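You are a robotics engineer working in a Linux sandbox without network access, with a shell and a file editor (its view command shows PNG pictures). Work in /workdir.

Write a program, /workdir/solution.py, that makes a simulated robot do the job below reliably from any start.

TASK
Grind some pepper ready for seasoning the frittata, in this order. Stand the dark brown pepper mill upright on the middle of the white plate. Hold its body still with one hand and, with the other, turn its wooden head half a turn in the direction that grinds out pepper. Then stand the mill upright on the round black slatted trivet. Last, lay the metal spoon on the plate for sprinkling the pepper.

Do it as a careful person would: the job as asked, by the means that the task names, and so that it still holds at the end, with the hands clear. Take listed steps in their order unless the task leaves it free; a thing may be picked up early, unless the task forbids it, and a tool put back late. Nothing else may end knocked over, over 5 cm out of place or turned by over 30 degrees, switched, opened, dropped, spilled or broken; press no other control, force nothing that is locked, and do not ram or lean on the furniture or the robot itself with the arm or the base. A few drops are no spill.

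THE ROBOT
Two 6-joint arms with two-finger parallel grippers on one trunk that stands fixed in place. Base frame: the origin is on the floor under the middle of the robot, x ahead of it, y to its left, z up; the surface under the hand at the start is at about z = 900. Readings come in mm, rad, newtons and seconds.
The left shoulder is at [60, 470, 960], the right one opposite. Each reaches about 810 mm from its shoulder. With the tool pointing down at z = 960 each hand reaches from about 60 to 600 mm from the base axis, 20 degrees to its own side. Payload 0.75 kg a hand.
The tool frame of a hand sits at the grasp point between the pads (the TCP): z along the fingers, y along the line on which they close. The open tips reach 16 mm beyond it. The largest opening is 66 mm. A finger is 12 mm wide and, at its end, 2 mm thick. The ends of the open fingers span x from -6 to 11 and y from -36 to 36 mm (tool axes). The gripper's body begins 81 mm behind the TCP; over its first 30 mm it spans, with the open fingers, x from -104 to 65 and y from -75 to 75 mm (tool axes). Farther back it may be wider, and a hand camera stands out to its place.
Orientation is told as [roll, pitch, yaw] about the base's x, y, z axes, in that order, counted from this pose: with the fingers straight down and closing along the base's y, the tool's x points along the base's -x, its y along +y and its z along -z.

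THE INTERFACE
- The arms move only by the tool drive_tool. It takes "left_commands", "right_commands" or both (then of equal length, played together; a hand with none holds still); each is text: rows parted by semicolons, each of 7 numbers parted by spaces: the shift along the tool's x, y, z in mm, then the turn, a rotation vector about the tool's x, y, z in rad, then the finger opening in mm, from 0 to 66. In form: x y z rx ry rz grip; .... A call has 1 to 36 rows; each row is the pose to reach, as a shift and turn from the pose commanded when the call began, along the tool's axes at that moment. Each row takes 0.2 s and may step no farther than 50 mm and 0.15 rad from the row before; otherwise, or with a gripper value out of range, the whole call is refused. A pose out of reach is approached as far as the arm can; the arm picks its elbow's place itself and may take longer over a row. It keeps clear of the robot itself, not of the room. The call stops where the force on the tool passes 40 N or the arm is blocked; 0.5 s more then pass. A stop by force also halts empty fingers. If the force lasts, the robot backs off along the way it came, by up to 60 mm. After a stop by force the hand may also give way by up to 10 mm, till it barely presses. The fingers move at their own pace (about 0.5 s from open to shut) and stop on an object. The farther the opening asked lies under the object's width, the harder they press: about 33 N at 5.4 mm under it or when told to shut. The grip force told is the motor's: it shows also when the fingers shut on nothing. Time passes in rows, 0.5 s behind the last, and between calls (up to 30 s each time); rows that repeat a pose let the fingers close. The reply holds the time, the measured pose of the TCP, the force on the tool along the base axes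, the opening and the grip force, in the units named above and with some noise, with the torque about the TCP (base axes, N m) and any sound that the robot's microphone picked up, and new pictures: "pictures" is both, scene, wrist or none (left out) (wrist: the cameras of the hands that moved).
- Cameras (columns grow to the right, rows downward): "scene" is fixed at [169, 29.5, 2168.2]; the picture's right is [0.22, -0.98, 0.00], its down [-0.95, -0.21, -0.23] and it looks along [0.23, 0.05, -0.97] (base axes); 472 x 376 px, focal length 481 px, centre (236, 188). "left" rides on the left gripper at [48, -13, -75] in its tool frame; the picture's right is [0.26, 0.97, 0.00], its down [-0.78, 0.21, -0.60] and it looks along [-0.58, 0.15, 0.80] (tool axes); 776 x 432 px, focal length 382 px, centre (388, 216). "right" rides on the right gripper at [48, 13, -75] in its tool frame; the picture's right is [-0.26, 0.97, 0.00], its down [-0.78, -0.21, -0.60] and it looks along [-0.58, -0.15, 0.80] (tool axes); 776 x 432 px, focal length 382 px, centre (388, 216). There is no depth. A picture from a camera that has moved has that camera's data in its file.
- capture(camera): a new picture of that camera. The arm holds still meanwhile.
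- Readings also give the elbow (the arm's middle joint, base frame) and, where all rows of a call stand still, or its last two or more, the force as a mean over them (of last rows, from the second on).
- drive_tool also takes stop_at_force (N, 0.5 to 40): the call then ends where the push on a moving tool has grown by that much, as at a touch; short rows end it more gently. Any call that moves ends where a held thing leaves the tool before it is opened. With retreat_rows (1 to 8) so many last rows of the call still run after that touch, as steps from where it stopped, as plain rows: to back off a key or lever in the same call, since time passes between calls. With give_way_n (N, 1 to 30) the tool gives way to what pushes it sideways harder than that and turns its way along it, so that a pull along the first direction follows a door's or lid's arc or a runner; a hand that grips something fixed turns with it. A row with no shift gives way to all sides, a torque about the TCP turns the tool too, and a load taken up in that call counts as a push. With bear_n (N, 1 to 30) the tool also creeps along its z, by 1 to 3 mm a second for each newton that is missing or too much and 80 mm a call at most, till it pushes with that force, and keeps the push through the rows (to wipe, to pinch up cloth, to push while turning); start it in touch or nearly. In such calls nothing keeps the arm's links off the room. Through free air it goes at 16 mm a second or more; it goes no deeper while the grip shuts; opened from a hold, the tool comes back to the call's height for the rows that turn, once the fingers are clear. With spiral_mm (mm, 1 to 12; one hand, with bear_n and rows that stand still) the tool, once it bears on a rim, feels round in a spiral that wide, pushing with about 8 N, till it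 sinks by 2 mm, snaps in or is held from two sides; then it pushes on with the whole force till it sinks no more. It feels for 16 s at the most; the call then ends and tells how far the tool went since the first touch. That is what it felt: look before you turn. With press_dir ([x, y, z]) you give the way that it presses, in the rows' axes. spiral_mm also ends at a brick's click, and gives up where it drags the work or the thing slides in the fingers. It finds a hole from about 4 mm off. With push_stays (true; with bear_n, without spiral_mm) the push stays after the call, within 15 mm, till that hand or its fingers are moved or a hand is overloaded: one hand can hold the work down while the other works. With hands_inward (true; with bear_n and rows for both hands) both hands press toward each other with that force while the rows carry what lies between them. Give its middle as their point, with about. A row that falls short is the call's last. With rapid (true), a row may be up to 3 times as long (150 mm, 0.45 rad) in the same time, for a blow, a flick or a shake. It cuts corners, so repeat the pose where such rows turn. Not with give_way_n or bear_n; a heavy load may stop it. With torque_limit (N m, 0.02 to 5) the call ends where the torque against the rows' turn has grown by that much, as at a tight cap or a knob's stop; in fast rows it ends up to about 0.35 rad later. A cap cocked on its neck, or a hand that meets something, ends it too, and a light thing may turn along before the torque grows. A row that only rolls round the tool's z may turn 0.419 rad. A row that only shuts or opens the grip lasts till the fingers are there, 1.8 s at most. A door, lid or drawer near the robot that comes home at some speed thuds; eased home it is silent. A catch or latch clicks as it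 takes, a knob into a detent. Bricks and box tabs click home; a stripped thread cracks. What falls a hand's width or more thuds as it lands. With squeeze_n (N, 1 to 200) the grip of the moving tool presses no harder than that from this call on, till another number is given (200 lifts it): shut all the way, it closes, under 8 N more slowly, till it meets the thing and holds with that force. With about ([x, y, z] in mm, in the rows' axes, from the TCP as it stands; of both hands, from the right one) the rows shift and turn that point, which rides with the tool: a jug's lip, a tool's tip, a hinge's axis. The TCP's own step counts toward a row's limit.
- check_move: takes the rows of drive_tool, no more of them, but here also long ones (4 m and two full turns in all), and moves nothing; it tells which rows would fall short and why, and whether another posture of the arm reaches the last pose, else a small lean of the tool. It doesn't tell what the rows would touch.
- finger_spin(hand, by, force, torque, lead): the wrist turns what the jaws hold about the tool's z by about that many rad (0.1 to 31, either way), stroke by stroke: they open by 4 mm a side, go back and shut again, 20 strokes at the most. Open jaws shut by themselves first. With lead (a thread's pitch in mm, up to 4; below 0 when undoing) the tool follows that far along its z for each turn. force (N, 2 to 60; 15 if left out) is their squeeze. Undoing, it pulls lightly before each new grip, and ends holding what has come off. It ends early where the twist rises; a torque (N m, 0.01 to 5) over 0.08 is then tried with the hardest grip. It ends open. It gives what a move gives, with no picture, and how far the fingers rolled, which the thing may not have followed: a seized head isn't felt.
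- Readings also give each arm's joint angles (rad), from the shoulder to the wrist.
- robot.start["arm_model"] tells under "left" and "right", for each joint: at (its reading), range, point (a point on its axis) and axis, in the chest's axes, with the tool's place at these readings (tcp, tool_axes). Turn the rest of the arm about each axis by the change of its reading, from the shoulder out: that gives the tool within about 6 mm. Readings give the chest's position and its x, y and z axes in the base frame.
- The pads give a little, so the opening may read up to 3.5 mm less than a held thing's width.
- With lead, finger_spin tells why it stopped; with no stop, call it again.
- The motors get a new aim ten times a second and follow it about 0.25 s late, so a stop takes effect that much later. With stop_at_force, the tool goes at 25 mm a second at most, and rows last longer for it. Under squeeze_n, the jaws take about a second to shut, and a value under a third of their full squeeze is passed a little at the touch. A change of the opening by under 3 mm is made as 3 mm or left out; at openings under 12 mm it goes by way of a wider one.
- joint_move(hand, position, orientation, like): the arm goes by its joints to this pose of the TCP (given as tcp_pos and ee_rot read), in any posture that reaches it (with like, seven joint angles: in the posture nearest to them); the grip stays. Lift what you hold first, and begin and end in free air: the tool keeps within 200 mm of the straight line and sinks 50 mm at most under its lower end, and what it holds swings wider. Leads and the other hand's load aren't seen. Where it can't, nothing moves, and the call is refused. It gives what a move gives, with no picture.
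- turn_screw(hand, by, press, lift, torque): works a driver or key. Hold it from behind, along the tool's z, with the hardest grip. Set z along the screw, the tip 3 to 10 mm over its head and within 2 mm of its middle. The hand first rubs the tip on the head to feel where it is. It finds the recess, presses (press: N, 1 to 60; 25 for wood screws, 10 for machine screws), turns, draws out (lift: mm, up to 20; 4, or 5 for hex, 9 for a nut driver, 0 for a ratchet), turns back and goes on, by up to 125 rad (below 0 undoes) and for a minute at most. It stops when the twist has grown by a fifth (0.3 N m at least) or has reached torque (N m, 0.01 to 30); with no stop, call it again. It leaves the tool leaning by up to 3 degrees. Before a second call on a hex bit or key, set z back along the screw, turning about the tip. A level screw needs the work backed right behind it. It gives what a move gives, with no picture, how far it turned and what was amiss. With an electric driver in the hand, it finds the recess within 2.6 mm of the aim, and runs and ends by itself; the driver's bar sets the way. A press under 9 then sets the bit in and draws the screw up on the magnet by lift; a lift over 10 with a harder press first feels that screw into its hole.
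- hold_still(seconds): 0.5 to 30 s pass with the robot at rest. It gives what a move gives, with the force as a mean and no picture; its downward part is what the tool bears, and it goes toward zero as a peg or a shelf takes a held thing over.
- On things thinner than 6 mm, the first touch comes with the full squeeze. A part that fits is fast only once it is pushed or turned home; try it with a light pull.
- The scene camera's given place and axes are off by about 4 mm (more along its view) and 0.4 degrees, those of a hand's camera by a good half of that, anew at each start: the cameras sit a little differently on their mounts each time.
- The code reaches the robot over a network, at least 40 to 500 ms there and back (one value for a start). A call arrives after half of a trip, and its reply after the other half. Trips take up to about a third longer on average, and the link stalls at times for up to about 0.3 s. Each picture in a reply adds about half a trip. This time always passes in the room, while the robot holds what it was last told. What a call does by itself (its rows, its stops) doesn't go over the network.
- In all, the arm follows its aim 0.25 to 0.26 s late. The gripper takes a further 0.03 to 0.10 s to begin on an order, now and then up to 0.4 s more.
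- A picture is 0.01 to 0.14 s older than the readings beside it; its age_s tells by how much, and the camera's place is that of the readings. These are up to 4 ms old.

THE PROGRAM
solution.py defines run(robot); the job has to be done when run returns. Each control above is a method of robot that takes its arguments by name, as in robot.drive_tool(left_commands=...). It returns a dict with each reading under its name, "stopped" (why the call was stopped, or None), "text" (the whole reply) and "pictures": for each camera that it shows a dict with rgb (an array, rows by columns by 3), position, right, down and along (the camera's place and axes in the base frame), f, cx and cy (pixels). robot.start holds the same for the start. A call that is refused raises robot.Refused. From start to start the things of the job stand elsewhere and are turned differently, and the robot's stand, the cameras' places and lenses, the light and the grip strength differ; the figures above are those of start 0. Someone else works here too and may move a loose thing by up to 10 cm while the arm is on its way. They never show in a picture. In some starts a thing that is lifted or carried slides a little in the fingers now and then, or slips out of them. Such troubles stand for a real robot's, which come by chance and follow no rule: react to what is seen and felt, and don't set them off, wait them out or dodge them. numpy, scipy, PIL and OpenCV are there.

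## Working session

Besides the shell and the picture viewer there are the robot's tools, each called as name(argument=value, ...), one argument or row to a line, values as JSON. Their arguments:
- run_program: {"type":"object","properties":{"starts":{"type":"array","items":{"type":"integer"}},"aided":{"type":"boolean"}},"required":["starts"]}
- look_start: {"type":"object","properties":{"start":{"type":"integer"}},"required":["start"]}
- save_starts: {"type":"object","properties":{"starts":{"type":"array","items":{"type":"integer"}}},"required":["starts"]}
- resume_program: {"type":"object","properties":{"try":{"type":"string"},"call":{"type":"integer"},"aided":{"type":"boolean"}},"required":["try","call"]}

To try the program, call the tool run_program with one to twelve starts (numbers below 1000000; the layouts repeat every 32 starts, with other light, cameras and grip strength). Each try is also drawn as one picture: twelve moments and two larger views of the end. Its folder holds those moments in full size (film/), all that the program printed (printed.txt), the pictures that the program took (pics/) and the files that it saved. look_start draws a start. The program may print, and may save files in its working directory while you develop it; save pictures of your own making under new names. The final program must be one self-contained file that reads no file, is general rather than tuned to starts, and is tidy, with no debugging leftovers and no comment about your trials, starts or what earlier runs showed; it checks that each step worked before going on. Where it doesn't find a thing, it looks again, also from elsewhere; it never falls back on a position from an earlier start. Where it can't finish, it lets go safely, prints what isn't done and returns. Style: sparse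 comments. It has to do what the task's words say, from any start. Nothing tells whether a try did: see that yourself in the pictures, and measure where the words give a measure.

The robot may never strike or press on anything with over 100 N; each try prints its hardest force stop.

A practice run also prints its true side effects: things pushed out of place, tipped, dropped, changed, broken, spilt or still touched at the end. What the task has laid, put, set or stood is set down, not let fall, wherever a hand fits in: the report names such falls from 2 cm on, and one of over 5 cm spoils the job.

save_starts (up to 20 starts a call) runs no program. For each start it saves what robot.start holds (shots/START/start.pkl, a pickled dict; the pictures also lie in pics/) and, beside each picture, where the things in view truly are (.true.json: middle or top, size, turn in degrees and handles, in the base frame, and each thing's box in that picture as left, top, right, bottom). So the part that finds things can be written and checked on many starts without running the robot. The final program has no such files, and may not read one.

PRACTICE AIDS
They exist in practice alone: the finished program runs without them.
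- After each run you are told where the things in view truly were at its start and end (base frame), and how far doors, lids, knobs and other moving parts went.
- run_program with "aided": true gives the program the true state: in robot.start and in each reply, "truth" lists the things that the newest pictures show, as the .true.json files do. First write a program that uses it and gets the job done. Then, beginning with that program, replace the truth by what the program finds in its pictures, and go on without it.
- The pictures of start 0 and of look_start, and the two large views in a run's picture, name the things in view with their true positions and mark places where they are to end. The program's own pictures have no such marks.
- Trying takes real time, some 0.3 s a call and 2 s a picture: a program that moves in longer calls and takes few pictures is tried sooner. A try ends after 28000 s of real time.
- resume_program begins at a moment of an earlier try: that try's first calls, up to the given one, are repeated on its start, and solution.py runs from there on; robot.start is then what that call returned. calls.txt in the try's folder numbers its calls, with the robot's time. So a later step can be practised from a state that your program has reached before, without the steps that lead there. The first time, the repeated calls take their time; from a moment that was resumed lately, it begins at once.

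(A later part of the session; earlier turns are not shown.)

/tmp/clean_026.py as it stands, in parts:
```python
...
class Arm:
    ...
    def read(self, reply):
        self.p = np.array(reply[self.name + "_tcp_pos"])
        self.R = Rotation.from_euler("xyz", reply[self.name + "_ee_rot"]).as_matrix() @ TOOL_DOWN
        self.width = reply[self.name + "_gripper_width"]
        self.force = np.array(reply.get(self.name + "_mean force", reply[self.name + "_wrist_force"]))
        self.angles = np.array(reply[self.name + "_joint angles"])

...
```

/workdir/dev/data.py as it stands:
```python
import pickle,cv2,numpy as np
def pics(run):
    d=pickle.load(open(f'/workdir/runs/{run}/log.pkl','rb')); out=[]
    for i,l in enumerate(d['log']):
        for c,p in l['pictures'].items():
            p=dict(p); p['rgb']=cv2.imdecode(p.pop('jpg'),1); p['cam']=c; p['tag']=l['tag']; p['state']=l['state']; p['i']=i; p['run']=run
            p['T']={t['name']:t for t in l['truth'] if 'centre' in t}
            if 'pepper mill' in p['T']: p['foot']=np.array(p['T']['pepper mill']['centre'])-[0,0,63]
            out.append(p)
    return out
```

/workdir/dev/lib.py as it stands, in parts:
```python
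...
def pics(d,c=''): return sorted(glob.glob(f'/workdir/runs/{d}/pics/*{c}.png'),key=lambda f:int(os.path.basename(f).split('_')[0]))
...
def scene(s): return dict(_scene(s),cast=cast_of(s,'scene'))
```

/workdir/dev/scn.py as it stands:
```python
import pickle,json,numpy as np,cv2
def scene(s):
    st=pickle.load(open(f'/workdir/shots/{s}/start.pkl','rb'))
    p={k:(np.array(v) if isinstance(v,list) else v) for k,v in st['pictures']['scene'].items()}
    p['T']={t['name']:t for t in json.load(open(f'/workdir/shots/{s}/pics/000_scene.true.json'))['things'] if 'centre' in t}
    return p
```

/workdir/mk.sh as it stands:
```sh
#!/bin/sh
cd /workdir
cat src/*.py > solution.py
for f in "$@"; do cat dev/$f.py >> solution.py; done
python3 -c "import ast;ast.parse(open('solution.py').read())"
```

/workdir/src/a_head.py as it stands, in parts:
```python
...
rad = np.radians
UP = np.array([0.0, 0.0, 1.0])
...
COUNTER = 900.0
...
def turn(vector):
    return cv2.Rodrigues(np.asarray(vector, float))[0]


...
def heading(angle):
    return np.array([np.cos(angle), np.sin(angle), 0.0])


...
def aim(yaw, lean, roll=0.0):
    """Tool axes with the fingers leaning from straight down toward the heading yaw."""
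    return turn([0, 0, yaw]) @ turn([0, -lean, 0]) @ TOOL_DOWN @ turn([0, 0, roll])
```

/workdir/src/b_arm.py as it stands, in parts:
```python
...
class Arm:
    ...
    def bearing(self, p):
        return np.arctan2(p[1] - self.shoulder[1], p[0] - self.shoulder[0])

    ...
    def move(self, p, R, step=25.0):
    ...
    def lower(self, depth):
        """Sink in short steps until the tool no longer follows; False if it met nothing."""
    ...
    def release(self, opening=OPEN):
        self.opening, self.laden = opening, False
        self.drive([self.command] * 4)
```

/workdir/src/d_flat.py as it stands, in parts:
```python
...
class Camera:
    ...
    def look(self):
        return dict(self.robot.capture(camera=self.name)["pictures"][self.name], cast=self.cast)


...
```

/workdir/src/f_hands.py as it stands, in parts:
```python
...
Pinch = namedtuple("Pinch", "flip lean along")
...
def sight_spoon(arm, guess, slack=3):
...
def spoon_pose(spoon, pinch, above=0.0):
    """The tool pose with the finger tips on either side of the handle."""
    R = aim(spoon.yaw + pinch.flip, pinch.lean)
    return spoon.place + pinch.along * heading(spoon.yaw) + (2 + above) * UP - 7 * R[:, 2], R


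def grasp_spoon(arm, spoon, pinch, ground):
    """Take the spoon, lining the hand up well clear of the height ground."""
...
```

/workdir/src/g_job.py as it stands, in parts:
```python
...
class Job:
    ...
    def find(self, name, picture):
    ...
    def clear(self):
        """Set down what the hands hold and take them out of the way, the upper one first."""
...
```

run_program(
  starts=[1000,1001,1002,1003,1004,1005,1006,1007,1008,1009,1010,1011],
)

```text
start 1000: the program ran to its end; ended at 305 s after 191 calls; force stops 0; side effects: none; picture: runs/041_start1000/film.png
truly, at the start (base frame, mm): pepper mill middle [592.0, -132.0, 1001.0], turned -90.0 degrees; dinner plate middle [385.0, -150.0, 912.0], turned -90.0 degrees; pepper mill head middle [592.0, -132.0, 1090.0], turned to 0.0 degrees (shut 0.0, open 360.0); trivet top [312.0, 154.0, 918.0], turned 97.0 degrees; spoon middle [403.0, -425.0, 909.0], turned -10.0 degrees; oven temperature dial middle [219.0, 330.0, 796.0], turned to 0.0 degrees (shut 0.0, open 260.0); trivet middle [312.0, 154.0, 909.0], turned 97.0 degrees; salt mill head middle [630.0, -710.0, 1052.0], turned to 0.0 degrees (shut 0.0, open 360.0); table fork middle [679.0, -348.0, 1028.0], turned 63.0 degrees; courgette slice middle [664.0, -283.0, 984.0], turned 156.0 degrees; front middle burner cap middle [675.0, 550.0, 924.0], turned -90.0 degrees
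truly, at the end (base frame, mm): pepper mill middle [315.0, 157.0, 981.0], turned -53.0 degrees; dinner plate middle [389.0, -154.0, 912.0], turned -89.0 degrees; pepper mill head middle [315.0, 157.0, 1070.0], turned to 186.2 degrees (shut 0.0, open 360.0); spoon middle [403.0, -152.0, 920.0], turned 44.0 degrees; pepper mill nut middle [315.0, 157.0, 1102.0], turned to 0.0 degrees (shut 0.0, open 180.0); trivet middle [312.0, 154.0, 909.0], turned 97.0 degrees; oven temperature dial middle [219.0, 330.0, 796.0], turned to 0.0 degrees (shut 0.0, open 260.0); salt mill head middle [630.0, -710.0, 1052.0], turned to 0.0 degrees (shut 0.0, open 360.0); table fork middle [679.0, -348.0, 1028.0], turned 63.0 degrees; oven mode dial middle [219.0, 670.0, 796.0], turned to 0.0 degrees (shut 0.0, open 270.0)
truly, parts that move: pepper mill head turns from 0 (shut) to 360 (open) degrees: 0 at the start, 0 to 186.2 on the way, 186.2 at the end; oven temperature dial turns from 0 (shut) to 260 (open) degrees: 0 at the start, 0 to 0 on the way, 0 at the end; salt mill head turns from 0 (shut) to 360 (open) degrees: 0 at the start, 0 to 0 on the way, 0 at the end; pepper mill nut turns from 0 (shut) to 180 (open) degrees: 0 at the start, 0 to 0 on the way, 0 at the end; top drawer unit drawer slides from 0 (shut) to 475 (open) mm: 0 at the start, 0 to 0 on the way, 0 at the end; back left burner knob turns from 0 (shut) to 180 (open) degrees: 0 at the start, 0 to 0 on the way, 0 at the end; front left burner knob turns from 0 (shut) to 180 (open) degrees: 0 at the start, 0 to 0 on the way, 0 at the end; second drawer unit drawer slides from 0 (shut) to 475 (open) mm: 0 at the start, 0 to 0 on the way, 0 at the end
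Setback: the fingers did not close on the spoon's handle.
Done.

start 1001: the program ran to its end; ended at 460 s after 270 calls; force stops 0; side effects: none; picture: runs/041_start1001/film.png
truly, at the start (base frame, mm): pepper mill middle [592.0, 168.0, 1001.0], turned -90.0 degrees; dinner plate middle [385.0, 150.0, 912.0], turned -90.0 degrees; pepper mill head middle [592.0, 168.0, 1090.0], turned to 0.0 degrees (shut 0.0, open 360.0); trivet top [303.0, 401.0, 918.0], turned 5.0 degrees; spoon middle [417.0, -182.0, 909.0], turned 149.0 degrees; trivet middle [303.0, 401.0, 909.0], turned 5.0 degrees; salt mill nut middle [630.0, -410.0, 1084.0], turned to 0.0 degrees (shut 0.0, open 180.0); salt mill head middle [630.0, -410.0, 1052.0], turned to 0.0 degrees (shut 0.0, open 360.0); back left burner knob middle [598.0, 408.0, 917.0], turned to 0.0 degrees (shut 0.0, open 180.0); salt mill middle [630.0, -410.0, 963.0], turned -90.0 degrees; oven temperature dial middle [219.0, 630.0, 796.0], turned to 0.0 degrees (shut 0.0, open 260.0); pepper mill nut middle [592.0, 168.0, 1122.0], turned to 0.0 degrees (shut 0.0, open 180.0); front left burner knob middle [658.0, 408.0, 917.0], turned to 0.0 degrees (shut 0.0, open 180.0)
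truly, at the end (base frame, mm): pepper mill middle [297.0, 404.0, 981.0], turned -72.0 degrees; dinner plate middle [385.0, 150.0, 912.0], turned -90.0 degrees; pepper mill head middle [297.0, 404.0, 1070.0], turned to 186.3 degrees (shut 0.0, open 360.0); trivet top [303.0, 401.0, 918.0], turned 5.0 degrees; spoon middle [374.0, 138.0, 921.0], turned -117.0 degrees; pepper mill nut middle [297.0, 404.0, 1102.0], turned to 0.0 degrees (shut 0.0, open 180.0); trivet middle [303.0, 401.0, 909.0], turned 5.0 degrees; salt mill nut middle [630.0, -410.0, 1084.0], turned to 0.0 degrees (shut 0.0, open 180.0); salt mill head middle [630.0, -410.0, 1052.0], turned to 0.0 degrees (shut 0.0, open 360.0); salt mill middle [630.0, -410.0, 963.0], turned -90.0 degrees; back left burner knob middle [598.0, 408.0, 917.0], turned to 0.0 degrees (shut 0.0, open 180.0); oven temperature dial middle [219.0, 630.0, 796.0], turned to 0.0 degrees (shut 0.0, open 260.0)
truly, parts that move: pepper mill head turns from 0 (shut) to 360 (open) degrees: 0 at the start, 0 to 186.3 on the way, 186.3 at the end; salt mill nut turns from 0 (shut) to 180 (open) degrees: 0 at the start, 0 to 0 on the way, 0 at the end; salt mill head turns from 0 (shut) to 360 (open) degrees: 0 at the start, 0 to 0 on the way, 0 at the end; back left burner knob turns from 0 (shut) to 180 (open) degrees: 0 at the start, 0 to 0 on the way, 0 at the end; oven temperature dial turns from 0 (shut) to 260 (open) degrees: 0 at the start, 0 to 0 on the way, 0 at the end; pepper mill nut turns from 0 (shut) to 180 (open) degrees: 0 at the start, 0 to 0 on the way, 0 at the end; front left burner knob turns from 0 (shut) to 180 (open) degrees: 0 at the start, 0 to 0 on the way, 0 at the end; top drawer unit drawer slides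 from 0 (shut) to 475 (open) mm: 0 at the start, 0 to 0 on the way, 0 at the end
Setback: the mill is not where it was.
Setback: the right arm stopped: stopped in row 7 (right hand): the held thing left the tool; the commanded pose is now the measured one.
Done.

start 1002: the program ran to its end; ended at 259 s after 153 calls; force stops 0; side effects: none; picture: runs/041_start1002/film.png
truly, at the start (base frame, mm): pepper mill middle [592.0, 68.0, 1001.0], turned -90.0 degrees; dinner plate middle [385.0, 50.0, 912.0], turned -90.0 degrees; pepper mill head middle [592.0, 68.0, 1090.0], turned to 0.0 degrees (shut 0.0, open 360.0); trivet top [341.0, 319.0, 918.0], turned 0.0 degrees; spoon middle [374.0, -217.0, 909.0], turned -136.0 degrees; trivet middle [341.0, 319.0, 909.0], turned 0.0 degrees; salt mill head middle [630.0, -510.0, 1052.0], turned to 0.0 degrees (shut 0.0, open 360.0); oven temperature dial middle [219.0, 530.0, 796.0], turned to 0.0 degrees (shut 0.0, open 260.0); salt mill middle [630.0, -510.0, 963.0], turned -90.0 degrees; back left burner knob middle [598.0, 308.0, 917.0], turned to 0.0 degrees (shut 0.0, open 180.0)
truly, at the end (base frame, mm): pepper mill middle [342.0, 320.0, 981.0], turned -82.0 degrees; dinner plate middle [386.0, 51.0, 912.0], turned -90.0 degrees; pepper mill head middle [342.0, 320.0, 1070.0], turned to 184.8 degrees (shut 0.0, open 360.0); trivet top [341.0, 319.0, 918.0], turned 0.0 degrees; spoon middle [386.0, 44.0, 922.0], turned -125.0 degrees; pepper mill nut middle [342.0, 320.0, 1102.0], turned to 0.0 degrees (shut 0.0, open 180.0); trivet middle [341.0, 319.0, 909.0], turned 0.0 degrees; salt mill nut middle [630.0, -510.0, 1084.0], turned to 0.0 degrees (shut 0.0, open 180.0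); salt mill head middle [630.0, -510.0, 1052.0], turned to 0.0 degrees (shut 0.0, open 360.0); oven temperature dial middle [219.0, 530.0, 796.0], turned to 0.0 degrees (shut 0.0, open 260.0); salt mill middle [630.0, -510.0, 963.0], turned -90.0 degrees; back left burner knob middle [598.0, 308.0, 917.0], turned to 0.0 degrees (shut 0.0, open 180.0)
truly, parts that move: pepper mill head turns from 0 (shut) to 360 (open) degrees: 0 at the start, 0 to 184.8 on the way, 184.8 at the end; salt mill head turns from 0 (shut) to 360 (open) degrees: 0 at the start, 0 to 0 on the way, 0 at the end; oven temperature dial turns from 0 (shut) to 260 (open) degrees: 0 at the start, 0 to 0 on the way, 0 at the end; back left burner knob turns from 0 (shut) to 180 (open) degrees: 0 at the start, 0 to 0 on the way, 0 at the end; pepper mill nut turns from 0 (shut) to 180 (open) degrees: 0 at the start, 0 to 0 on the way, 0 at the end; front left burner knob turns from 0 (shut) to 180 (open) degrees: 0 at the start, 0 to 0 on the way, 0 at the end; top drawer unit drawer slides from 0 (shut) to 475 (open) mm: 0 at the start, 0 to 0 on the way, 0 at the end; back middle burner knob turns from 0 (shut) to 180 (open) degrees: 0 at the start, 0 to 0 on the way, 0 at the end
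Done.

start 1003: the program ran to its end; ended at 276 s after 186 calls; force stops 0; side effects: none; picture: runs/041_start1003/film.png
truly, at the start (base frame, mm): pepper mill middle [592.0, 68.0, 1001.0], turned -90.0 degrees; dinner plate middle [334.0, 48.0, 912.0], turned -4.0 degrees; pepper mill head middle [592.0, 68.0, 1090.0], turned to 0.0 degrees (shut 0.0, open 360.0); trivet top [447.0, 356.0, 918.0], turned 160.0 degrees; spoon middle [317.0, -258.0, 909.0], turned 20.0 degrees; trivet middle [447.0, 356.0, 909.0], turned 160.0 degrees; salt mill head middle [630.0, -510.0, 1052.0], turned to 0.0 degrees (shut 0.0, open 360.0); oven temperature dial middle [219.0, 530.0, 796.0], turned to 0.0 degrees (shut 0.0, open 260.0); salt mill middle [630.0, -510.0, 963.0], turned -90.0 degrees; back left burner knob middle [598.0, 308.0, 917.0], turned to 0.0 degrees (shut 0.0, open 180.0)
truly, at the end (base frame, mm): pepper mill middle [448.0, 361.0, 981.0], turned -67.0 degrees; dinner plate middle [338.0, 45.0, 912.0], turned -3.0 degrees; pepper mill head middle [448.0, 361.0, 1070.0], turned to 182.8 degrees (shut 0.0, open 360.0); trivet top [447.0, 356.0, 918.0], turned 160.0 degrees; spoon middle [329.0, 34.0, 921.0], turned 63.0 degrees; pepper mill nut middle [448.0, 361.0, 1102.0], turned to 0.0 degrees (shut 0.0, open 180.0); trivet middle [447.0, 356.0, 909.0], turned 160.0 degrees; salt mill nut middle [630.0, -510.0, 1084.0], turned to 0.0 degrees (shut 0.0, open 180.0); salt mill head middle [630.0, -510.0, 1052.0], turned to 0.0 degrees (shut 0.0, open 360.0); oven temperature dial middle [219.0, 530.0, 796.0], turned to 0.0 degrees (shut 0.0, open 260.0); salt mill middle [630.0, -510.0, 963.0], turned -90.0 degrees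; back left burner knob middle [598.0, 308.0, 917.0], turned to 0.0 degrees (shut 0.0, open 180.0)
truly, parts that move: pepper mill head turns from 0 (shut) to 360 (open) degrees: 0 at the start, 0 to 182.8 on the way, 182.8 at the end; salt mill head turns from 0 (shut) to 360 (open) degrees: 0 at the start, 0 to 0 on the way, 0 at the end; oven temperature dial turns from 0 (shut) to 260 (open) degrees: 0 at the start, 0 to 0 on the way, 0 at the end; back left burner knob turns from 0 (shut) to 180 (open) degrees: 0 at the start, 0 to 0 on the way, 0 at the end; pepper mill nut turns from 0 (shut) to 180 (open) degrees: 0 at the start, 0 to 0 on the way, 0 at the end; front left burner knob turns from 0 (shut) to 180 (open) degrees: 0 at the start, 0 to 0 on the way, 0 at the end; top drawer unit drawer slides from 0 (shut) to 475 (open) mm: 0 at the start, 0 to 0 on the way, 0 at the end; back middle burner knob turns from 0 (shut) to 180 (open) degrees: 0 at the start, 0 to 0 on the way, 0 at the end
Setback: the fingers did not close on the spoon's handle.
Done.

start 1004: the program ran to its end; ended at 343 s after 210 calls; force stops 0; side effects: none; picture: runs/041_start1004/film.png
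truly, at the start (base frame, mm): pepper mill middle [592.0, 68.0, 1001.0], turned -90.0 degrees; dinner plate middle [385.0, 50.0, 912.0], turned -90.0 degrees; pepper mill head middle [592.0, 68.0, 1090.0], turned to 0.0 degrees (shut 0.0, open 360.0); trivet top [450.0, 316.0, 918.0], turned -7.0 degrees; spoon middle [414.0, -207.0, 909.0], turned -49.0 degrees; trivet middle [450.0, 316.0, 909.0], turned -7.0 degrees; salt mill head middle [630.0, -510.0, 1052.0], turned to 0.0 degrees (shut 0.0, open 360.0); oven temperature dial middle [219.0, 530.0, 796.0], turned to 0.0 degrees (shut 0.0, open 260.0); salt mill middle [630.0, -510.0, 963.0], turned -90.0 degrees; back left burner knob middle [598.0, 308.0, 917.0], turned to 0.0 degrees (shut 0.0, open 180.0)
truly, at the end (base frame, mm): pepper mill middle [449.0, 317.0, 981.0], turned -71.0 degrees; dinner plate middle [385.0, 50.0, 912.0], turned -90.0 degrees; pepper mill head middle [449.0, 317.0, 1070.0], turned to 183.1 degrees (shut 0.0, open 360.0); trivet top [450.0, 316.0, 918.0], turned -7.0 degrees; spoon middle [369.0, 50.0, 921.0], turned -136.0 degrees; pepper mill nut middle [449.0, 317.0, 1102.0], turned to 0.0 degrees (shut 0.0, open 180.0); trivet middle [450.0, 316.0, 909.0], turned -7.0 degrees; salt mill nut middle [630.0, -510.0, 1084.0], turned to 0.0 degrees (shut 0.0, open 180.0); salt mill head middle [630.0, -510.0, 1052.0], turned to 0.0 degrees (shut 0.0, open 360.0); oven temperature dial middle [219.0, 530.0, 796.0], turned to 0.0 degrees (shut 0.0, open 260.0); salt mill middle [630.0, -510.0, 963.0], turned -90.0 degrees; back left burner knob middle [598.0, 308.0, 917.0], turned to 0.0 degrees (shut 0.0, open 180.0)
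truly, parts that move: pepper mill head turns from 0 (shut) to 360 (open) degrees: 0 at the start, 0 to 183.1 on the way, 183.1 at the end; salt mill head turns from 0 (shut) to 360 (open) degrees: 0 at the start, 0 to 0 on the way, 0 at the end; oven temperature dial turns from 0 (shut) to 260 (open) degrees: 0 at the start, 0 to 0 on the way, 0 at the end; back left burner knob turns from 0 (shut) to 180 (open) degrees: 0 at the start, 0 to 0 on the way, 0 at the end; pepper mill nut turns from 0 (shut) to 180 (open) degrees: 0 at the start, 0 to 0 on the way, 0 at the end; front left burner knob turns from 0 (shut) to 180 (open) degrees: 0 at the start, 0 to 0 on the way, 0 at the end; top drawer unit drawer slides from 0 (shut) to 475 (open) mm: 0 at the start, 0 to 0 on the way, 0 at the end; back middle burner knob turns from 0 (shut) to 180 (open) degrees: 0 at the start, 0 to 0 on the way, 0 at the end
Setback: the spoon is not where it was.
Setback: the fingers did not close on the spoon's handle.
Setback: the right arm stopped: stopped in row 7 (right hand): the held thing left the tool; the commanded pose is now the measured one.
Done.

start 1005: the program ran to its end; ended at 272 s after 180 calls; force stops 0; side effects: none; picture: runs/041_start1005/film.png
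truly, at the start (base frame, mm): pepper mill middle [592.0, 68.0, 1001.0], turned -90.0 degrees; dinner plate middle [385.0, 50.0, 912.0], turned -90.0 degrees; pepper mill head middle [592.0, 68.0, 1090.0], turned to 0.0 degrees (shut 0.0, open 360.0); trivet top [390.0, 360.0, 918.0], turned 158.0 degrees; spoon middle [424.0, -243.0, 909.0], turned -176.0 degrees; trivet middle [390.0, 360.0, 909.0], turned 158.0 degrees; salt mill head middle [630.0, -510.0, 1052.0], turned to 0.0 degrees (shut 0.0, open 360.0); oven temperature dial middle [219.0, 530.0, 796.0], turned to 0.0 degrees (shut 0.0, open 260.0); salt mill middle [630.0, -510.0, 963.0], turned -90.0 degrees; back left burner knob middle [598.0, 308.0, 917.0], turned to 0.0 degrees (shut 0.0, open 180.0)
truly, at the end (base frame, mm): pepper mill middle [392.0, 354.0, 981.0], turned -70.0 degrees; dinner plate middle [385.0, 51.0, 912.0], turned -90.0 degrees; pepper mill head middle [392.0, 354.0, 1070.0], turned to 184.7 degrees (shut 0.0, open 360.0); trivet top [390.0, 360.0, 918.0], turned 158.0 degrees; spoon middle [385.0, 41.0, 922.0], turned -124.0 degrees; pepper mill nut middle [392.0, 354.0, 1102.0], turned to 0.0 degrees (shut 0.0, open 180.0); trivet middle [390.0, 360.0, 909.0], turned 158.0 degrees; salt mill nut middle [630.0, -510.0, 1084.0], turned to 0.0 degrees (shut 0.0, open 180.0); salt mill head middle [630.0, -510.0, 1052.0], turned to 0.0 degrees (shut 0.0, open 360.0); oven temperature dial middle [219.0, 530.0, 796.0], turned to 0.0 degrees (shut 0.0, open 260.0); salt mill middle [630.0, -510.0, 963.0], turned -90.0 degrees; back left burner knob middle [598.0, 308.0, 917.0], turned to 0.0 degrees (shut 0.0, open 180.0)
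truly, parts that move: pepper mill head turns from 0 (shut) to 360 (open) degrees: 0 at the start, -0.3 to 184.7 on the way, 184.7 at the end; salt mill head turns from 0 (shut) to 360 (open) degrees: 0 at the start, 0 to 0 on the way, 0 at the end; oven temperature dial turns from 0 (shut) to 260 (open) degrees: 0 at the start, 0 to 0 on the way, 0 at the end; back left burner knob turns from 0 (shut) to 180 (open) degrees: 0 at the start, 0 to 0 on the way, 0 at the end; pepper mill nut turns from 0 (shut) to 180 (open) degrees: 0 at the start, 0 to 0 on the way, 0 at the end; front left burner knob turns from 0 (shut) to 180 (open) degrees: 0 at the start, 0 to 0 on the way, 0 at the end; top drawer unit drawer slides from 0 (shut) to 475 (open) mm: 0 at the start, 0 to 0 on the way, 0 at the end; salt mill nut turns from 0 (shut) to 180 (open) degrees: 0 at the start, 0 to 0 on the way, 0 at the end
Setback: the right arm stopped: stopped in row 6 (right hand): the held thing left the tool; the commanded pose is now the measured one.
Done.

start 1006: the program ran to its end; ended at 375 s after 253 calls; force stops 0; side effects: none; picture: runs/041_start1006/film.png
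truly, at the start (base frame, mm): pepper mill middle [592.0, -132.0, 1001.0], turned -90.0 degrees; dinner plate middle [385.0, -150.0, 912.0], turned -90.0 degrees; pepper mill head middle [592.0, -132.0, 1090.0], turned to 0.0 degrees (shut 0.0, open 360.0); trivet top [438.0, 176.0, 918.0], turned 103.0 degrees; spoon middle [309.0, -380.0, 909.0], turned 47.0 degrees; oven temperature dial middle [219.0, 330.0, 796.0], turned to 0.0 degrees (shut 0.0, open 260.0); trivet middle [438.0, 176.0, 909.0], turned 103.0 degrees; salt mill head middle [630.0, -710.0, 1052.0], turned to 0.0 degrees (shut 0.0, open 360.0); table fork middle [679.0, -348.0, 1028.0], turned 63.0 degrees; courgette slice middle [638.0, -253.0, 984.0], turned -23.0 degrees; courgette slice middle [664.0, -283.0, 984.0], turned 156.0 degrees; pepper mill nut middle [592.0, -132.0, 1122.0], turned to 0.0 degrees (shut 0.0, open 180.0); front middle burner cap middle [675.0, 550.0, 924.0], turned -90.0 degrees
truly, at the end (base frame, mm): pepper mill middle [438.0, 175.0, 981.0], turned -58.0 degrees; dinner plate middle [380.0, -146.0, 912.0], turned -91.0 degrees; pepper mill head middle [438.0, 175.0, 1070.0], turned to 185.7 degrees (shut 0.0, open 360.0); trivet top [438.0, 176.0, 918.0], turned 103.0 degrees; spoon middle [374.0, -150.0, 921.0], turned 47.0 degrees; pepper mill nut middle [438.0, 175.0, 1102.0], turned to 0.0 degrees (shut 0.0, open 180.0); salt mill nut middle [630.0, -710.0, 1084.0], turned to 0.0 degrees (shut 0.0, open 180.0); oven temperature dial middle [219.0, 330.0, 796.0], turned to 0.0 degrees (shut 0.0, open 260.0); trivet middle [438.0, 176.0, 909.0], turned 103.0 degrees; salt mill head middle [630.0, -710.0, 1052.0], turned to 0.0 degrees (shut 0.0, open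 360.0); table fork middle [679.0, -348.0, 1028.0], turned 63.0 degrees
truly, parts that move: pepper mill head turns from 0 (shut) to 360 (open) degrees: 0 at the start, 0 to 185.7 on the way, 185.7 at the end; oven temperature dial turns from 0 (shut) to 260 (open) degrees: 0 at the start, 0 to 0 on the way, 0 at the end; salt mill head turns from 0 (shut) to 360 (open) degrees: 0 at the start, 0 to 0 on the way, 0 at the end; pepper mill nut turns from 0 (shut) to 180 (open) degrees: 0 at the start, 0 to 0 on the way, 0 at the end; top drawer unit drawer slides from 0 (shut) to 475 (open) mm: 0 at the start, 0 to 0 on the way, 0 at the end; back left burner knob turns from 0 (shut) to 180 (open) degrees: 0 at the start, 0 to 0 on the way, 0 at the end; front left burner knob turns from 0 (shut) to 180 (open) degrees: 0 at the start, 0 to 0 on the way, 0 at the end; salt mill nut turns from 0 (shut) to 180 (open) degrees: 0 at the start, 0 to 0 on the way, 0 at the end
Done.

start 1007: the program ran to its end; ended at 257 s after 163 calls; force stops 0; side effects: none; picture: runs/041_start1007/film.png
truly, at the start (base frame, mm): pepper mill middle [592.0, 68.0, 1001.0], turned -90.0 degrees; dinner plate middle [385.0, 50.0, 912.0], turned -90.0 degrees; pepper mill head middle [592.0, 68.0, 1090.0], turned to 0.0 degrees (shut 0.0, open 360.0); trivet top [347.0, 335.0, 918.0], turned 161.0 degrees; spoon middle [364.0, -176.0, 909.0], turned 20.0 degrees; trivet middle [347.0, 335.0, 909.0], turned 161.0 degrees; salt mill head middle [630.0, -510.0, 1052.0], turned to 0.0 degrees (shut 0.0, open 360.0); oven temperature dial middle [219.0, 530.0, 796.0], turned to 0.0 degrees (shut 0.0, open 260.0); salt mill middle [630.0, -510.0, 963.0],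 turned -90.0 degrees; back left burner knob middle [598.0, 308.0, 917.0], turned to 0.0 degrees (shut 0.0, open 180.0)
truly, at the end (base frame, mm): pepper mill middle [345.0, 332.0, 981.0], turned -76.0 degrees; dinner plate middle [385.0, 50.0, 912.0], turned -90.0 degrees; pepper mill head middle [345.0, 332.0, 1070.0], turned to 183.5 degrees (shut 0.0, open 360.0); trivet top [347.0, 335.0, 918.0], turned 160.0 degrees; spoon middle [380.0, 32.0, 921.0], turned 63.0 degrees; pepper mill nut middle [345.0, 332.0, 1102.0], turned to 0.0 degrees (shut 0.0, open 180.0); trivet middle [347.0, 335.0, 909.0], turned 160.0 degrees; salt mill nut middle [630.0, -510.0, 1084.0], turned to 0.0 degrees (shut 0.0, open 180.0); salt mill head middle [630.0, -510.0, 1052.0], turned to 0.0 degrees (shut 0.0, open 360.0); oven temperature dial middle [219.0, 530.0, 796.0], turned to 0.0 degrees (shut 0.0, open 260.0); salt mill middle [630.0, -510.0, 963.0], turned -90.0 degrees; back left burner knob middle [598.0, 308.0, 917.0], turned to 0.0 degrees (shut 0.0, open 180.0)
truly, parts that move: pepper mill head turns from 0 (shut) to 360 (open) degrees: 0 at the start, -0.1 to 183.5 on the way, 183.5 at the end; salt mill head turns from 0 (shut) to 360 (open) degrees: 0 at the start, 0 to 0 on the way, 0 at the end; oven temperature dial turns from 0 (shut) to 260 (open) degrees: 0 at the start, 0 to 0 on the way, 0 at the end; back left burner knob turns from 0 (shut) to 180 (open) degrees: 0 at the start, 0 to 0 on the way, 0 at the end; pepper mill nut turns from 0 (shut) to 180 (open) degrees: 0 at the start, 0 to 0 on the way, 0 at the end; front left burner knob turns from 0 (shut) to 180 (open) degrees: 0 at the start, 0 to 0 on the way, 0 at the end; top drawer unit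 drawer slides from 0 (shut) to 475 (open) mm: 0 at the start, 0 to 0 on the way, 0 at the end; salt mill nut turns from 0 (shut) to 180 (open) degrees: 0 at the start, 0 to 0 on the way, 0 at the end
Done.

start 1008: the program ran to its end; ended at 265 s after 163 calls; force stops 0; side effects: none; picture: runs/041_start1008/film.png
truly, at the start (base frame, mm): pepper mill middle [592.0, 168.0, 1001.0], turned -90.0 degrees; dinner plate middle [385.0, 150.0, 912.0], turned -90.0 degrees; pepper mill head middle [592.0, 168.0, 1090.0], turned to 0.0 degrees (shut 0.0, open 360.0); trivet top [384.0, 519.0, 918.0], turned -175.0 degrees; spoon middle [369.0, -114.0, 909.0], turned -174.0 degrees; trivet middle [384.0, 519.0, 909.0], turned -175.0 degrees; salt mill nut middle [630.0, -410.0, 1084.0], turned to 0.0 degrees (shut 0.0, open 180.0); salt mill head middle [630.0, -410.0, 1052.0], turned to 0.0 degrees (shut 0.0, open 360.0); back left burner knob middle [598.0, 408.0, 917.0], turned to 0.0 degrees (shut 0.0, open 180.0); salt mill middle [630.0, -410.0, 963.0], turned -90.0 degrees; oven temperature dial middle [219.0, 630.0, 796.0], turned to 0.0 degrees (shut 0.0, open 260.0); pepper mill nut middle [592.0, 168.0, 1122.0], turned to 0.0 degrees (shut 0.0, open 180.0); front left burner knob middle [658.0, 408.0, 917.0], turned to 0.0 degrees (shut 0.0, open 180.0)
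truly, at the end (base frame, mm): pepper mill middle [383.0, 515.0, 981.0], turned -51.0 degrees; dinner plate middle [385.0, 151.0, 912.0], turned -90.0 degrees; pepper mill head middle [383.0, 515.0, 1070.0], turned to 186.5 degrees (shut 0.0, open 360.0); trivet top [384.0, 519.0, 918.0], turned -175.0 degrees; spoon middle [388.0, 140.0, 922.0], turned -113.0 degrees; pepper mill nut middle [383.0, 515.0, 1102.0], turned to 0.0 degrees (shut 0.0, open 180.0); trivet middle [384.0, 519.0, 909.0], turned -175.0 degrees; salt mill nut middle [630.0, -410.0, 1084.0], turned to 0.0 degrees (shut 0.0, open 180.0); salt mill head middle [630.0, -410.0, 1052.0], turned to 0.0 degrees (shut 0.0, open 360.0); back left burner knob middle [598.0, 408.0, 917.0], turned to 0.0 degrees (shut 0.0, open 180.0); salt mill middle [630.0, -410.0, 963.0], turned -90.0 degrees; oven temperature dial middle [219.0, 630.0, 796.0], turned to 0.0 degrees (shut 0.0, open 260.0)
truly, parts that move: pepper mill head turns from 0 (shut) to 360 (open) degrees: 0 at the start, 0 to 186.5 on the way, 186.5 at the end; salt mill nut turns from 0 (shut) to 180 (open) degrees: 0 at the start, 0 to 0 on the way, 0 at the end; salt mill head turns from 0 (shut) to 360 (open) degrees: 0 at the start, 0 to 0 on the way, 0 at the end; back left burner knob turns from 0 (shut) to 180 (open) degrees: 0 at the start, 0 to 0 on the way, 0 at the end; oven temperature dial turns from 0 (shut) to 260 (open) degrees: 0 at the start, 0 to 0 on the way, 0 at the end; pepper mill nut turns from 0 (shut) to 180 (open) degrees: 0 at the start, 0 to 0 on the way, 0 at the end; front left burner knob turns from 0 (shut) to 180 (open) degrees: 0 at the start, 0 to 0 on the way, 0 at the end; top drawer unit drawer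 slides from 0 (shut) to 475 (open) mm: 0 at the start, 0 to 0 on the way, 0 at the end
Done.

start 1009: the program ran to its end; ended at 270 s after 162 calls; force stops 0; side effects: none; picture: runs/041_start1009/film.png
truly, at the start (base frame, mm): pepper mill middle [592.0, 168.0, 1001.0], turned -90.0 degrees; dinner plate middle [385.0, 150.0, 912.0], turned -90.0 degrees; pepper mill head middle [592.0, 168.0, 1090.0], turned to 0.0 degrees (shut 0.0, open 360.0); trivet top [447.0, 395.0, 918.0], turned -92.0 degrees; spoon middle [338.0, -160.0, 909.0], turned 44.0 degrees; trivet middle [447.0, 395.0, 909.0], turned -92.0 degrees; salt mill nut middle [630.0, -410.0, 1084.0], turned to 0.0 degrees (shut 0.0, open 180.0); salt mill head middle [630.0, -410.0, 1052.0], turned to 0.0 degrees (shut 0.0, open 360.0); back left burner knob middle [598.0, 408.0, 917.0], turned to 0.0 degrees (shut 0.0, open 180.0); salt mill middle [630.0, -410.0, 963.0], turned -90.0 degrees; oven temperature dial middle [219.0, 630.0, 796.0], turned to 0.0 degrees (shut 0.0, open 260.0); pepper mill nut middle [592.0, 168.0, 1122.0], turned to 0.0 degrees (shut 0.0, open 180.0); front left burner knob middle [658.0, 408.0, 917.0], turned to 0.0 degrees (shut 0.0, open 180.0)
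truly, at the end (base frame, mm): pepper mill middle [443.0, 394.0, 981.0], turned -71.0 degrees; dinner plate middle [386.0, 148.0, 912.0], turned -90.0 degrees; pepper mill head middle [443.0, 394.0, 1070.0], turned to 185.0 degrees (shut 0.0, open 360.0); trivet top [447.0, 395.0, 918.0], turned -92.0 degrees; spoon middle [365.0, 145.0, 921.0], turned 63.0 degrees; pepper mill nut middle [443.0, 394.0, 1102.0], turned to 0.0 degrees (shut 0.0, open 180.0); trivet middle [447.0, 395.0, 909.0], turned -92.0 degrees; salt mill nut middle [630.0, -410.0, 1084.0], turned to 0.0 degrees (shut 0.0, open 180.0); salt mill head middle [630.0, -410.0, 1052.0], turned to 0.0 degrees (shut 0.0, open 360.0); back left burner knob middle [598.0, 408.0, 917.0], turned to 0.0 degrees (shut 0.0, open 180.0); salt mill middle [630.0, -410.0, 963.0], turned -90.0 degrees; oven temperature dial middle [219.0, 630.0, 796.0], turned to 0.0 degrees (shut 0.0, open 260.0)
truly, parts that move: pepper mill head turns from 0 (shut) to 360 (open) degrees: 0 at the start, 0 to 185 on the way, 185 at the end; salt mill nut turns from 0 (shut) to 180 (open) degrees: 0 at the start, 0 to 0 on the way, 0 at the end; salt mill head turns from 0 (shut) to 360 (open) degrees: 0 at the start, 0 to 0 on the way, 0 at the end; back left burner knob turns from 0 (shut) to 180 (open) degrees: 0 at the start, 0 to 0 on the way, 0 at the end; oven temperature dial turns from 0 (shut) to 260 (open) degrees: 0 at the start, 0 to 0 on the way, 0 at the end; pepper mill nut turns from 0 (shut) to 180 (open) degrees: 0 at the start, 0 to 0 on the way, 0 at the end; front left burner knob turns from 0 (shut) to 180 (open) degrees: 0 at the start, 0 to 0 on the way, 0 at the end; top drawer unit drawer slides from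 0 (shut) to 475 (open) mm: 0 at the start, 0 to 0 on the way, 0 at the end
Done.

start 1010: the program ran to its end; ended at 325 s after 190 calls; force stops 0; side effects: none; picture: runs/041_start1010/film.png
truly, at the start (base frame, mm): pepper mill middle [592.0, 168.0, 1001.0], turned -90.0 degrees; dinner plate middle [366.0, 132.0, 912.0], turned -94.0 degrees; pepper mill head middle [592.0, 168.0, 1090.0], turned to 0.0 degrees (shut 0.0, open 360.0); trivet top [319.0, 438.0, 918.0], turned -83.0 degrees; spoon middle [366.0, -132.0, 909.0], turned 71.0 degrees; trivet middle [319.0, 438.0, 909.0], turned -83.0 degrees; salt mill nut middle [630.0, -410.0, 1084.0], turned to 0.0 degrees (shut 0.0, open 180.0); salt mill head middle [630.0, -410.0, 1052.0], turned to 0.0 degrees (shut 0.0, open 360.0); back left burner knob middle [598.0, 408.0, 917.0], turned to 0.0 degrees (shut 0.0, open 180.0); salt mill middle [630.0, -410.0, 963.0], turned -90.0 degrees; oven temperature dial middle [219.0, 630.0, 796.0], turned to 0.0 degrees (shut 0.0, open 260.0); pepper mill nut middle [592.0, 168.0, 1122.0], turned to 0.0 degrees (shut 0.0, open 180.0); front left burner knob middle [658.0, 408.0, 917.0], turned to 0.0 degrees (shut 0.0, open 180.0)
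truly, at the end (base frame, mm): pepper mill middle [318.0, 440.0, 981.0], turned -67.0 degrees; dinner plate middle [369.0, 131.0, 912.0], turned -92.0 degrees; pepper mill head middle [318.0, 440.0, 1070.0], turned to 183.7 degrees (shut 0.0, open 360.0); spoon middle [375.0, 112.0, 921.0], turned 43.0 degrees; pepper mill nut middle [318.0, 440.0, 1102.0], turned to 0.0 degrees (shut 0.0, open 180.0); trivet middle [319.0, 438.0, 909.0], turned -83.0 degrees; salt mill nut middle [630.0, -410.0, 1084.0], turned to 0.0 degrees (shut 0.0, open 180.0); salt mill head middle [630.0, -410.0, 1052.0], turned to 0.0 degrees (shut 0.0, open 360.0); salt mill middle [630.0, -410.0, 963.0], turned -90.0 degrees; back left burner knob middle [598.0, 408.0, 917.0], turned to 0.0 degrees (shut 0.0, open 180.0); oven temperature dial middle [219.0, 630.0, 796.0], turned to 0.0 degrees (shut 0.0, open 260.0)
truly, parts that move: pepper mill head turns from 0 (shut) to 360 (open) degrees: 0 at the start, 0 to 183.7 on the way, 183.7 at the end; salt mill nut turns from 0 (shut) to 180 (open) degrees: 0 at the start, 0 to 0 on the way, 0 at the end; salt mill head turns from 0 (shut) to 360 (open) degrees: 0 at the start, 0 to 0 on the way, 0 at the end; back left burner knob turns from 0 (shut) to 180 (open) degrees: 0 at the start, 0 to 0 on the way, 0 at the end; oven temperature dial turns from 0 (shut) to 260 (open) degrees: 0 at the start, 0 to 0 on the way, 0 at the end; pepper mill nut turns from 0 (shut) to 180 (open) degrees: 0 at the start, 0 to 0 on the way, 0 at the end; front left burner knob turns from 0 (shut) to 180 (open) degrees: 0 at the start, 0 to 0 on the way, 0 at the end; top drawer unit drawer slides from 0 (shut) to 475 (open) mm: 0 at the start, 0 to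 0 on the way, 0 at the end
Setback: the right arm stopped: stopped in row 12 (right hand): the held thing left the tool; the commanded pose is now the measured one.
Done.

start 1011: the program ran to its end; ended at 244 s after 159 calls; force stops 0; side effects: none; picture: runs/041_start1011/film.png
truly, at the start (base frame, mm): pepper mill middle [592.0, -132.0, 1001.0], turned -90.0 degrees; dinner plate middle [385.0, -150.0, 912.0], turned -90.0 degrees; pepper mill head middle [592.0, -132.0, 1090.0], turned to 0.0 degrees (shut 0.0, open 360.0); trivet top [363.0, 224.0, 918.0], turned -174.0 degrees; spoon middle [386.0, -437.0, 909.0], turned 46.0 degrees; trivet middle [363.0, 224.0, 909.0], turned -174.0 degrees; oven temperature dial middle [219.0, 330.0, 796.0], turned to 0.0 degrees (shut 0.0, open 260.0); oven mode dial middle [219.0, 670.0, 796.0], turned to 0.0 degrees (shut 0.0, open 270.0); salt mill head middle [630.0, -710.0, 1052.0], turned to 0.0 degrees (shut 0.0, open 360.0); table fork middle [679.0, -348.0, 1028.0], turned 63.0 degrees; courgette slice middle [638.0, -253.0, 984.0], turned -23.0 degrees; courgette slice middle [664.0, -283.0, 984.0], turned 156.0 degrees; pepper mill nut middle [592.0, -132.0, 1122.0], turned to 0.0 degrees (shut 0.0, open 180.0); front middle burner cap middle [675.0, 550.0, 924.0], turned -90.0 degrees
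truly, at the end (base frame, mm): pepper mill middle [365.0, 213.0, 981.0], turned -55.0 degrees; dinner plate middle [389.0, -154.0, 912.0], turned -89.0 degrees; pepper mill head middle [365.0, 213.0, 1070.0], turned to 185.6 degrees (shut 0.0, open 360.0); trivet top [363.0, 224.0, 918.0], turned -175.0 degrees; spoon middle [384.0, -165.0, 921.0], turned 44.0 degrees; pepper mill nut middle [365.0, 213.0, 1102.0], turned to 0.0 degrees (shut 0.0, open 180.0); trivet middle [363.0, 224.0, 909.0], turned -175.0 degrees; oven temperature dial middle [219.0, 330.0, 796.0], turned to 0.0 degrees (shut 0.0, open 260.0); salt mill head middle [630.0, -710.0, 1052.0], turned to 0.0 degrees (shut 0.0, open 360.0); table fork middle [679.0, -348.0, 1028.0], turned 63.0 degrees; oven mode dial middle [219.0, 670.0, 796.0], turned to 0.0 degrees (shut 0.0, open 270.0)
truly, parts that move: pepper mill head turns from 0 (shut) to 360 (open) degrees: 0 at the start, 0 to 185.6 on the way, 185.6 at the end; oven temperature dial turns from 0 (shut) to 260 (open) degrees: 0 at the start, 0 to 0 on the way, 0 at the end; oven mode dial turns from 0 (shut) to 270 (open) degrees: 0 at the start, 0 to 0 on the way, 0 at the end; salt mill head turns from 0 (shut) to 360 (open) degrees: 0 at the start, 0 to 0 on the way, 0 at the end; pepper mill nut turns from 0 (shut) to 180 (open) degrees: 0 at the start, 0 to 0 on the way, 0 at the end; top drawer unit drawer slides from 0 (shut) to 475 (open) mm: 0 at the start, 0 to 0 on the way, 0 at the end; back left burner knob turns from 0 (shut) to 180 (open) degrees: 0 at the start, 0 to 0 on the way, 0 at the end; front left burner knob turns from 0 (shut) to 180 (open) degrees: 0 at the start, 0 to 0 on the way, 0 at the end
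Done.
```

```bash
cd /workdir; cp /tmp/clean_041.py dev/clean_041.txt; cp /tmp/clean_026.py dev/clean_026.txt; sed -n '/^SPOON_BALANCE/,/^# ------.* the job/p' /tmp/clean_026.py | sed -n '1,8p;/def spoon_pose/,$p'; sed -n '/def lower/,/def lean_for/p;/def carry_spoon/,/def clear/p' /tmp/clean_026.py; head -c 600 runs/041_start1005/calls.txt; ls runs/041_start1005
```

```text
    def lower(self, depth, step=3.5):
        """Sink in short steps until the tool no longer follows; False if it met nothing."""
        heights = [self.p[2]]
        self.follow([(self.p - step * UP, self.R)], learn=False)
        p, R = self.command
        for sunk in np.arange(step, depth, step):
            heights.append(self.p[2])
            behind = sunk - (heights[0] - heights[-1])
            if self.stopped:
                return True
            if len(heights) > 2 and heights[-3] - heights[-1] < 2.5 and behind > 5.5:
                self.drive([(p + (step + behind - sunk) * UP, R)] * 2)
                return True
            self.drive([(p - sunk * UP, R)] * 3)
        return False

    def lean_for(self, poses_at, least, most):
    def carry_spoon(self, arm, spoon, plate):
        flip = np.pi * (np.cos(spoon.yaw - arm.bearing(spoon.place)) < 0)
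        yaw = spoon.yaw + flip
        arm.move(spoon.place - 95 * heading(yaw) + 120 * UP, aim(yaw, rad(10)))
        self.empty.append(spoon.place)
        seen = sight_spoon(arm, spoon, 10)
        self.empty.pop()
        error = np.clip(seen.place - spoon.place, [-25, -25, -4], [25, 25, 10])

        # A spoon that lies across the plate's rim is taken by its free end, and hangs lower.
        beyond = level_gap(spoon.place, plate) - PLATE_RADIUS
        along, rise = (-28.0, 66) if abs(beyond) < 35 else (3.0, 44)

        def over(plate, lean, height):
            yaw = arm.bearing(plate)
            place = np.r_[(plate - 8 * heading(yaw))[:2], COUNTER + SPOON_MIDDLE + height]
            place += turn([0, 0, yaw - arm.bearing(spoon.place)]) @ error
            p, R = spoon_pose(Seen(place, yaw + flip), Pinch(flip, lean, along))
            return p - heading(yaw) * np.clip(700 * (arm.stretch(p, R) - STRETCH - 0.01), 0, 22), R

        lean = arm.lean_for(lambda a: [over(plate, a, rise)], rad(10), rad(45))
        grasp_spoon(arm, seen, Pinch(flip, lean, along), PLATE_RIM if beyond < 45 else COUNTER)
        arm.laden = True
        arm.move(arm.p + 44 * UP, arm.R, step=10)
        arm.move(*over(plate, lean, rise), step=18)
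        again = see_plate(self.scene(), plate, 130)
        arm.move(*over(again.place if again.score > 0.2 else plate, lean, 32), step=10)
        if not arm.lower(50):
            raise Failed("the spoon did not come to rest on the plate")
        arm.release(32.0)

    def clear(self):
1 0.8 s joint_move
2 1.6 s joint_move
3 1.7 s capture
4 7.8 s drive_tool
5 7.8 s capture
6 10.7 s drive_tool
7 10.8 s capture
8 12.8 s drive_tool
9 12.9 s capture
10 14.9 s drive_tool
11 15.9 s drive_tool
12 16.0 s capture
13 17.6 s drive_tool
14 19.4 s drive_tool
15 19.4 s capture
16 22.5 s drive_tool
17 22.5 s capture
18 22.7 s capture
19 24.6 s drive_tool
20 25.7 s drive_tool
21 26.9 s drive_tool
22 28.1 s drive_tool
23 29.2 s drive_tool
24 30.4 s drive_tool
25 31.6 s drive_tool
26 32.5 s drive_tool
27 34.1 s drive_tool
28 36.1 s drive_tool
29 38.0 s drive_tool
30 39.8 s drive_tool
31 39.9 calls.txt
film
film.png
pics
printed.txt
solution.py
```

```bash
cd /workdir && sed -n '/^SPOON_SQUEEZE/,+4p;/^def spoon_pose/,/^class Job/p' /tmp/clean_026.py; cat > /tmp/t.py <<'EOF'
exec(open('/workdir/dev/lib.py').read())
ims=[]
for s in (1001,1004,1005,1010,1000,1003):
    F=pics(f'041_start{s}'); print(s,[os.path.basename(f)[:5] for f in F][-22:])
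EOF
python3 /tmp/t.py; for s in 1001 1004 1005 1010; do grep joint_move runs/041_start$s/calls.txt | tr '\n' ' '; echo; done
```

```text
SPOON_SQUEEZE = 14

# Half a turn of the hand or none, its lean along the spoon, and how far from the spoon's middle it grips.
Pinch = namedtuple("Pinch", "flip lean along")

def spoon_pose(spoon, pinch, above=0.0):
    """The tool pose with the finger tips on either side of the handle."""
    R = aim(spoon.yaw + pinch.flip, pinch.lean)
    return spoon.place + pinch.along * heading(spoon.yaw) + (2 + above) * UP - 7 * R[:, 2], R


def grasp_spoon(arm, spoon, pinch, ground):
    """Take the spoon, lining the hand up well clear of the height ground."""
    def hover(spoon):
        p, R = spoon_pose(spoon, pinch, 18)
        return np.r_[p[:2], max(p[2], ground + 27)], R

    p, R = hover(spoon)
    arm.move(np.r_[spoon.place[:2], p[2] + 28] - (100 if pinch.flip else 40) * heading(spoon.yaw + pinch.flip), R)
    spoon = sight_spoon(arm, spoon, 6)
    arm.opening = 32.0
    close_in(arm, spoon, hover, [6, 2.5, 8], sight_spoon)
    if not arm.lower(55):
        raise Failed("the fingers did not get down to the spoon")
    arm.grip(SPOON_SQUEEZE)
    if not 1.5 < arm.width < 16:
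        raise Failed("the fingers did not close on the spoon's handle")
# ---------------------------------------------------------------- the job

class Job:
1001 ['212_l', '216_l', '219_l', '221_l', '222_s', '224_l', '225_s', '235_l', '236_s', '241_s', '243_r', '245_r', '247_r', '249_r', '269_s', '271_r', '273_r', '275_r', '277_r', '289_s', '304_s', '305_s']
1004 ['142_l', '143_s', '148_s', '150_r', '152_r', '159_s', '161_r', '163_r', '166_r', '182_s', '184_r', '186_r', '188_r', '191_r', '208_s', '210_r', '212_r', '214_r', '216_r', '227_s', '243_s', '244_s']
1005 ['099_s', '101_l', '104_l', '106_l', '109_l', '113_l', '115_l', '116_s', '134_l', '135_s', '140_s', '142_r', '144_r', '147_r', '149_r', '169_s', '171_r', '173_r', '176_r', '191_s', '207_s', '208_s']
1010 ['084_l', '103_s', '105_l', '108_l', '110_l', '113_l', '117_l', '119_l', '120_s', '142_l', '143_s', '148_s', '150_r', '152_r', '154_r', '176_s', '178_r', '180_r', '182_r', '201_s', '220_s', '221_s']
1000 ['113_r', '115_r', '117_r', '120_r', '124_r', '126_r', '127_s', '142_r', '143_s', '149_s', '151_r', '153_r', '155_r', '176_s', '178_r', '180_r', '182_r', '184_r', '187_r', '202_s', '221_s', '222_s']
1003 ['092_l', '111_s', '113_l', '116_l', '118_l', '121_l', '125_l', '127_l', '128_s', '144_l', '145_s', '150_s', '152_r', '154_r', '156_r', '173_s', '175_r', '177_r', '179_r', '194_s', '214_s', '215_s']
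1 0.9 s joint_move 2 1.9 s joint_move 229 379.6 s joint_move 
1 0.8 s joint_move 2 1.6 s joint_move 170 273.1 s joint_move 
1 0.8 s joint_move 2 1.6 s joint_move 137 203.1 s joint_move 
1 0.9 s joint_move 2 1.8 s joint_move 141 240.5 s joint_move 
```

```bash
cd /workdir && cat > dev/x_carry.py <<'EOF'
def _tilt():
    for l in LOG[::-1]:
        t=[t for t in l['truth'] if t['name']=='spoon' and 'centre' in t]
        if t: return t[0]['tilt']
VAR=[(-2.,14),(3.,14),(9.,14),(15.,14)]
def _run(robot):
    job=Job(robot); arm=job.arms[1]; out=[]; spoon=None; home=None
    for k in range(40):
        along,sq=VAR[k%len(VAR)]
        globals()['SPOON_SQUEEZE']=sq; t0=w=None
        try:
            if spoon is None:
                job.clear()
                pic=job.scene(); job.find('plate',pic); spoon=job.find('spoon',pic)
            flip = np.pi * (np.cos(spoon.yaw - arm.bearing(spoon.place)) < 0); yaw = spoon.yaw + flip
            arm.move(spoon.place - 95 * heading(yaw) + 100 * UP, aim(yaw, rad(10)))
            spoon = sight_spoon(arm, spoon, 10); t0=_tilt()
            if home is None: home=spoon
            pinch=Pinch(flip,rad(10),along)
            grasp_spoon(arm,spoon,pinch,COUNTER)
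            p,R,w=arm.p,arm.R,arm.width; arm.laden=True
            arm.move(p+44*UP,R,step=10); w1=arm.width
            arm.move(p+44*UP+[-20,-160,0],turn([0,0,-.5])@R,step=18)
            arm.look(); t1=_tilt(); w2=arm.width
            flip = np.pi * (np.cos(home.yaw - yaw) < 0); spoon=home._replace(yaw=home.yaw+flip+pinch.flip)
            q,R=spoon_pose(spoon,pinch)
            arm.move(np.r_[q[:2],p[2]+44],R,step=18); arm.move(np.r_[q[:2],p[2]+10],R,step=18)
            arm.lower(40); st=arm.stopped
            arm.release(32.); arm.move(arm.p+30*UP,arm.R)
            out.append(f'C {along} {sq} flip {int(pinch.flip>0)} t0 {t0} w {w} {w1} {w2} tilt {t1} {"LATE" if st else ""}'[:130])
        except Failed as e: out.append(f'C {along} {sq} flip {int(flip>0)} t0 {t0} w {w} FAILED {"DROP "+str(e)[34:41] if "left the" in str(e) else e}'[:130]); spoon=None
    job.clear()
    for l in LOG: l['pictures']={}
    open('carry.txt','w').write('\n'.join(out)+'\n')
EOF
./mk.sh hook x_carry
```

```text
(no output)
```

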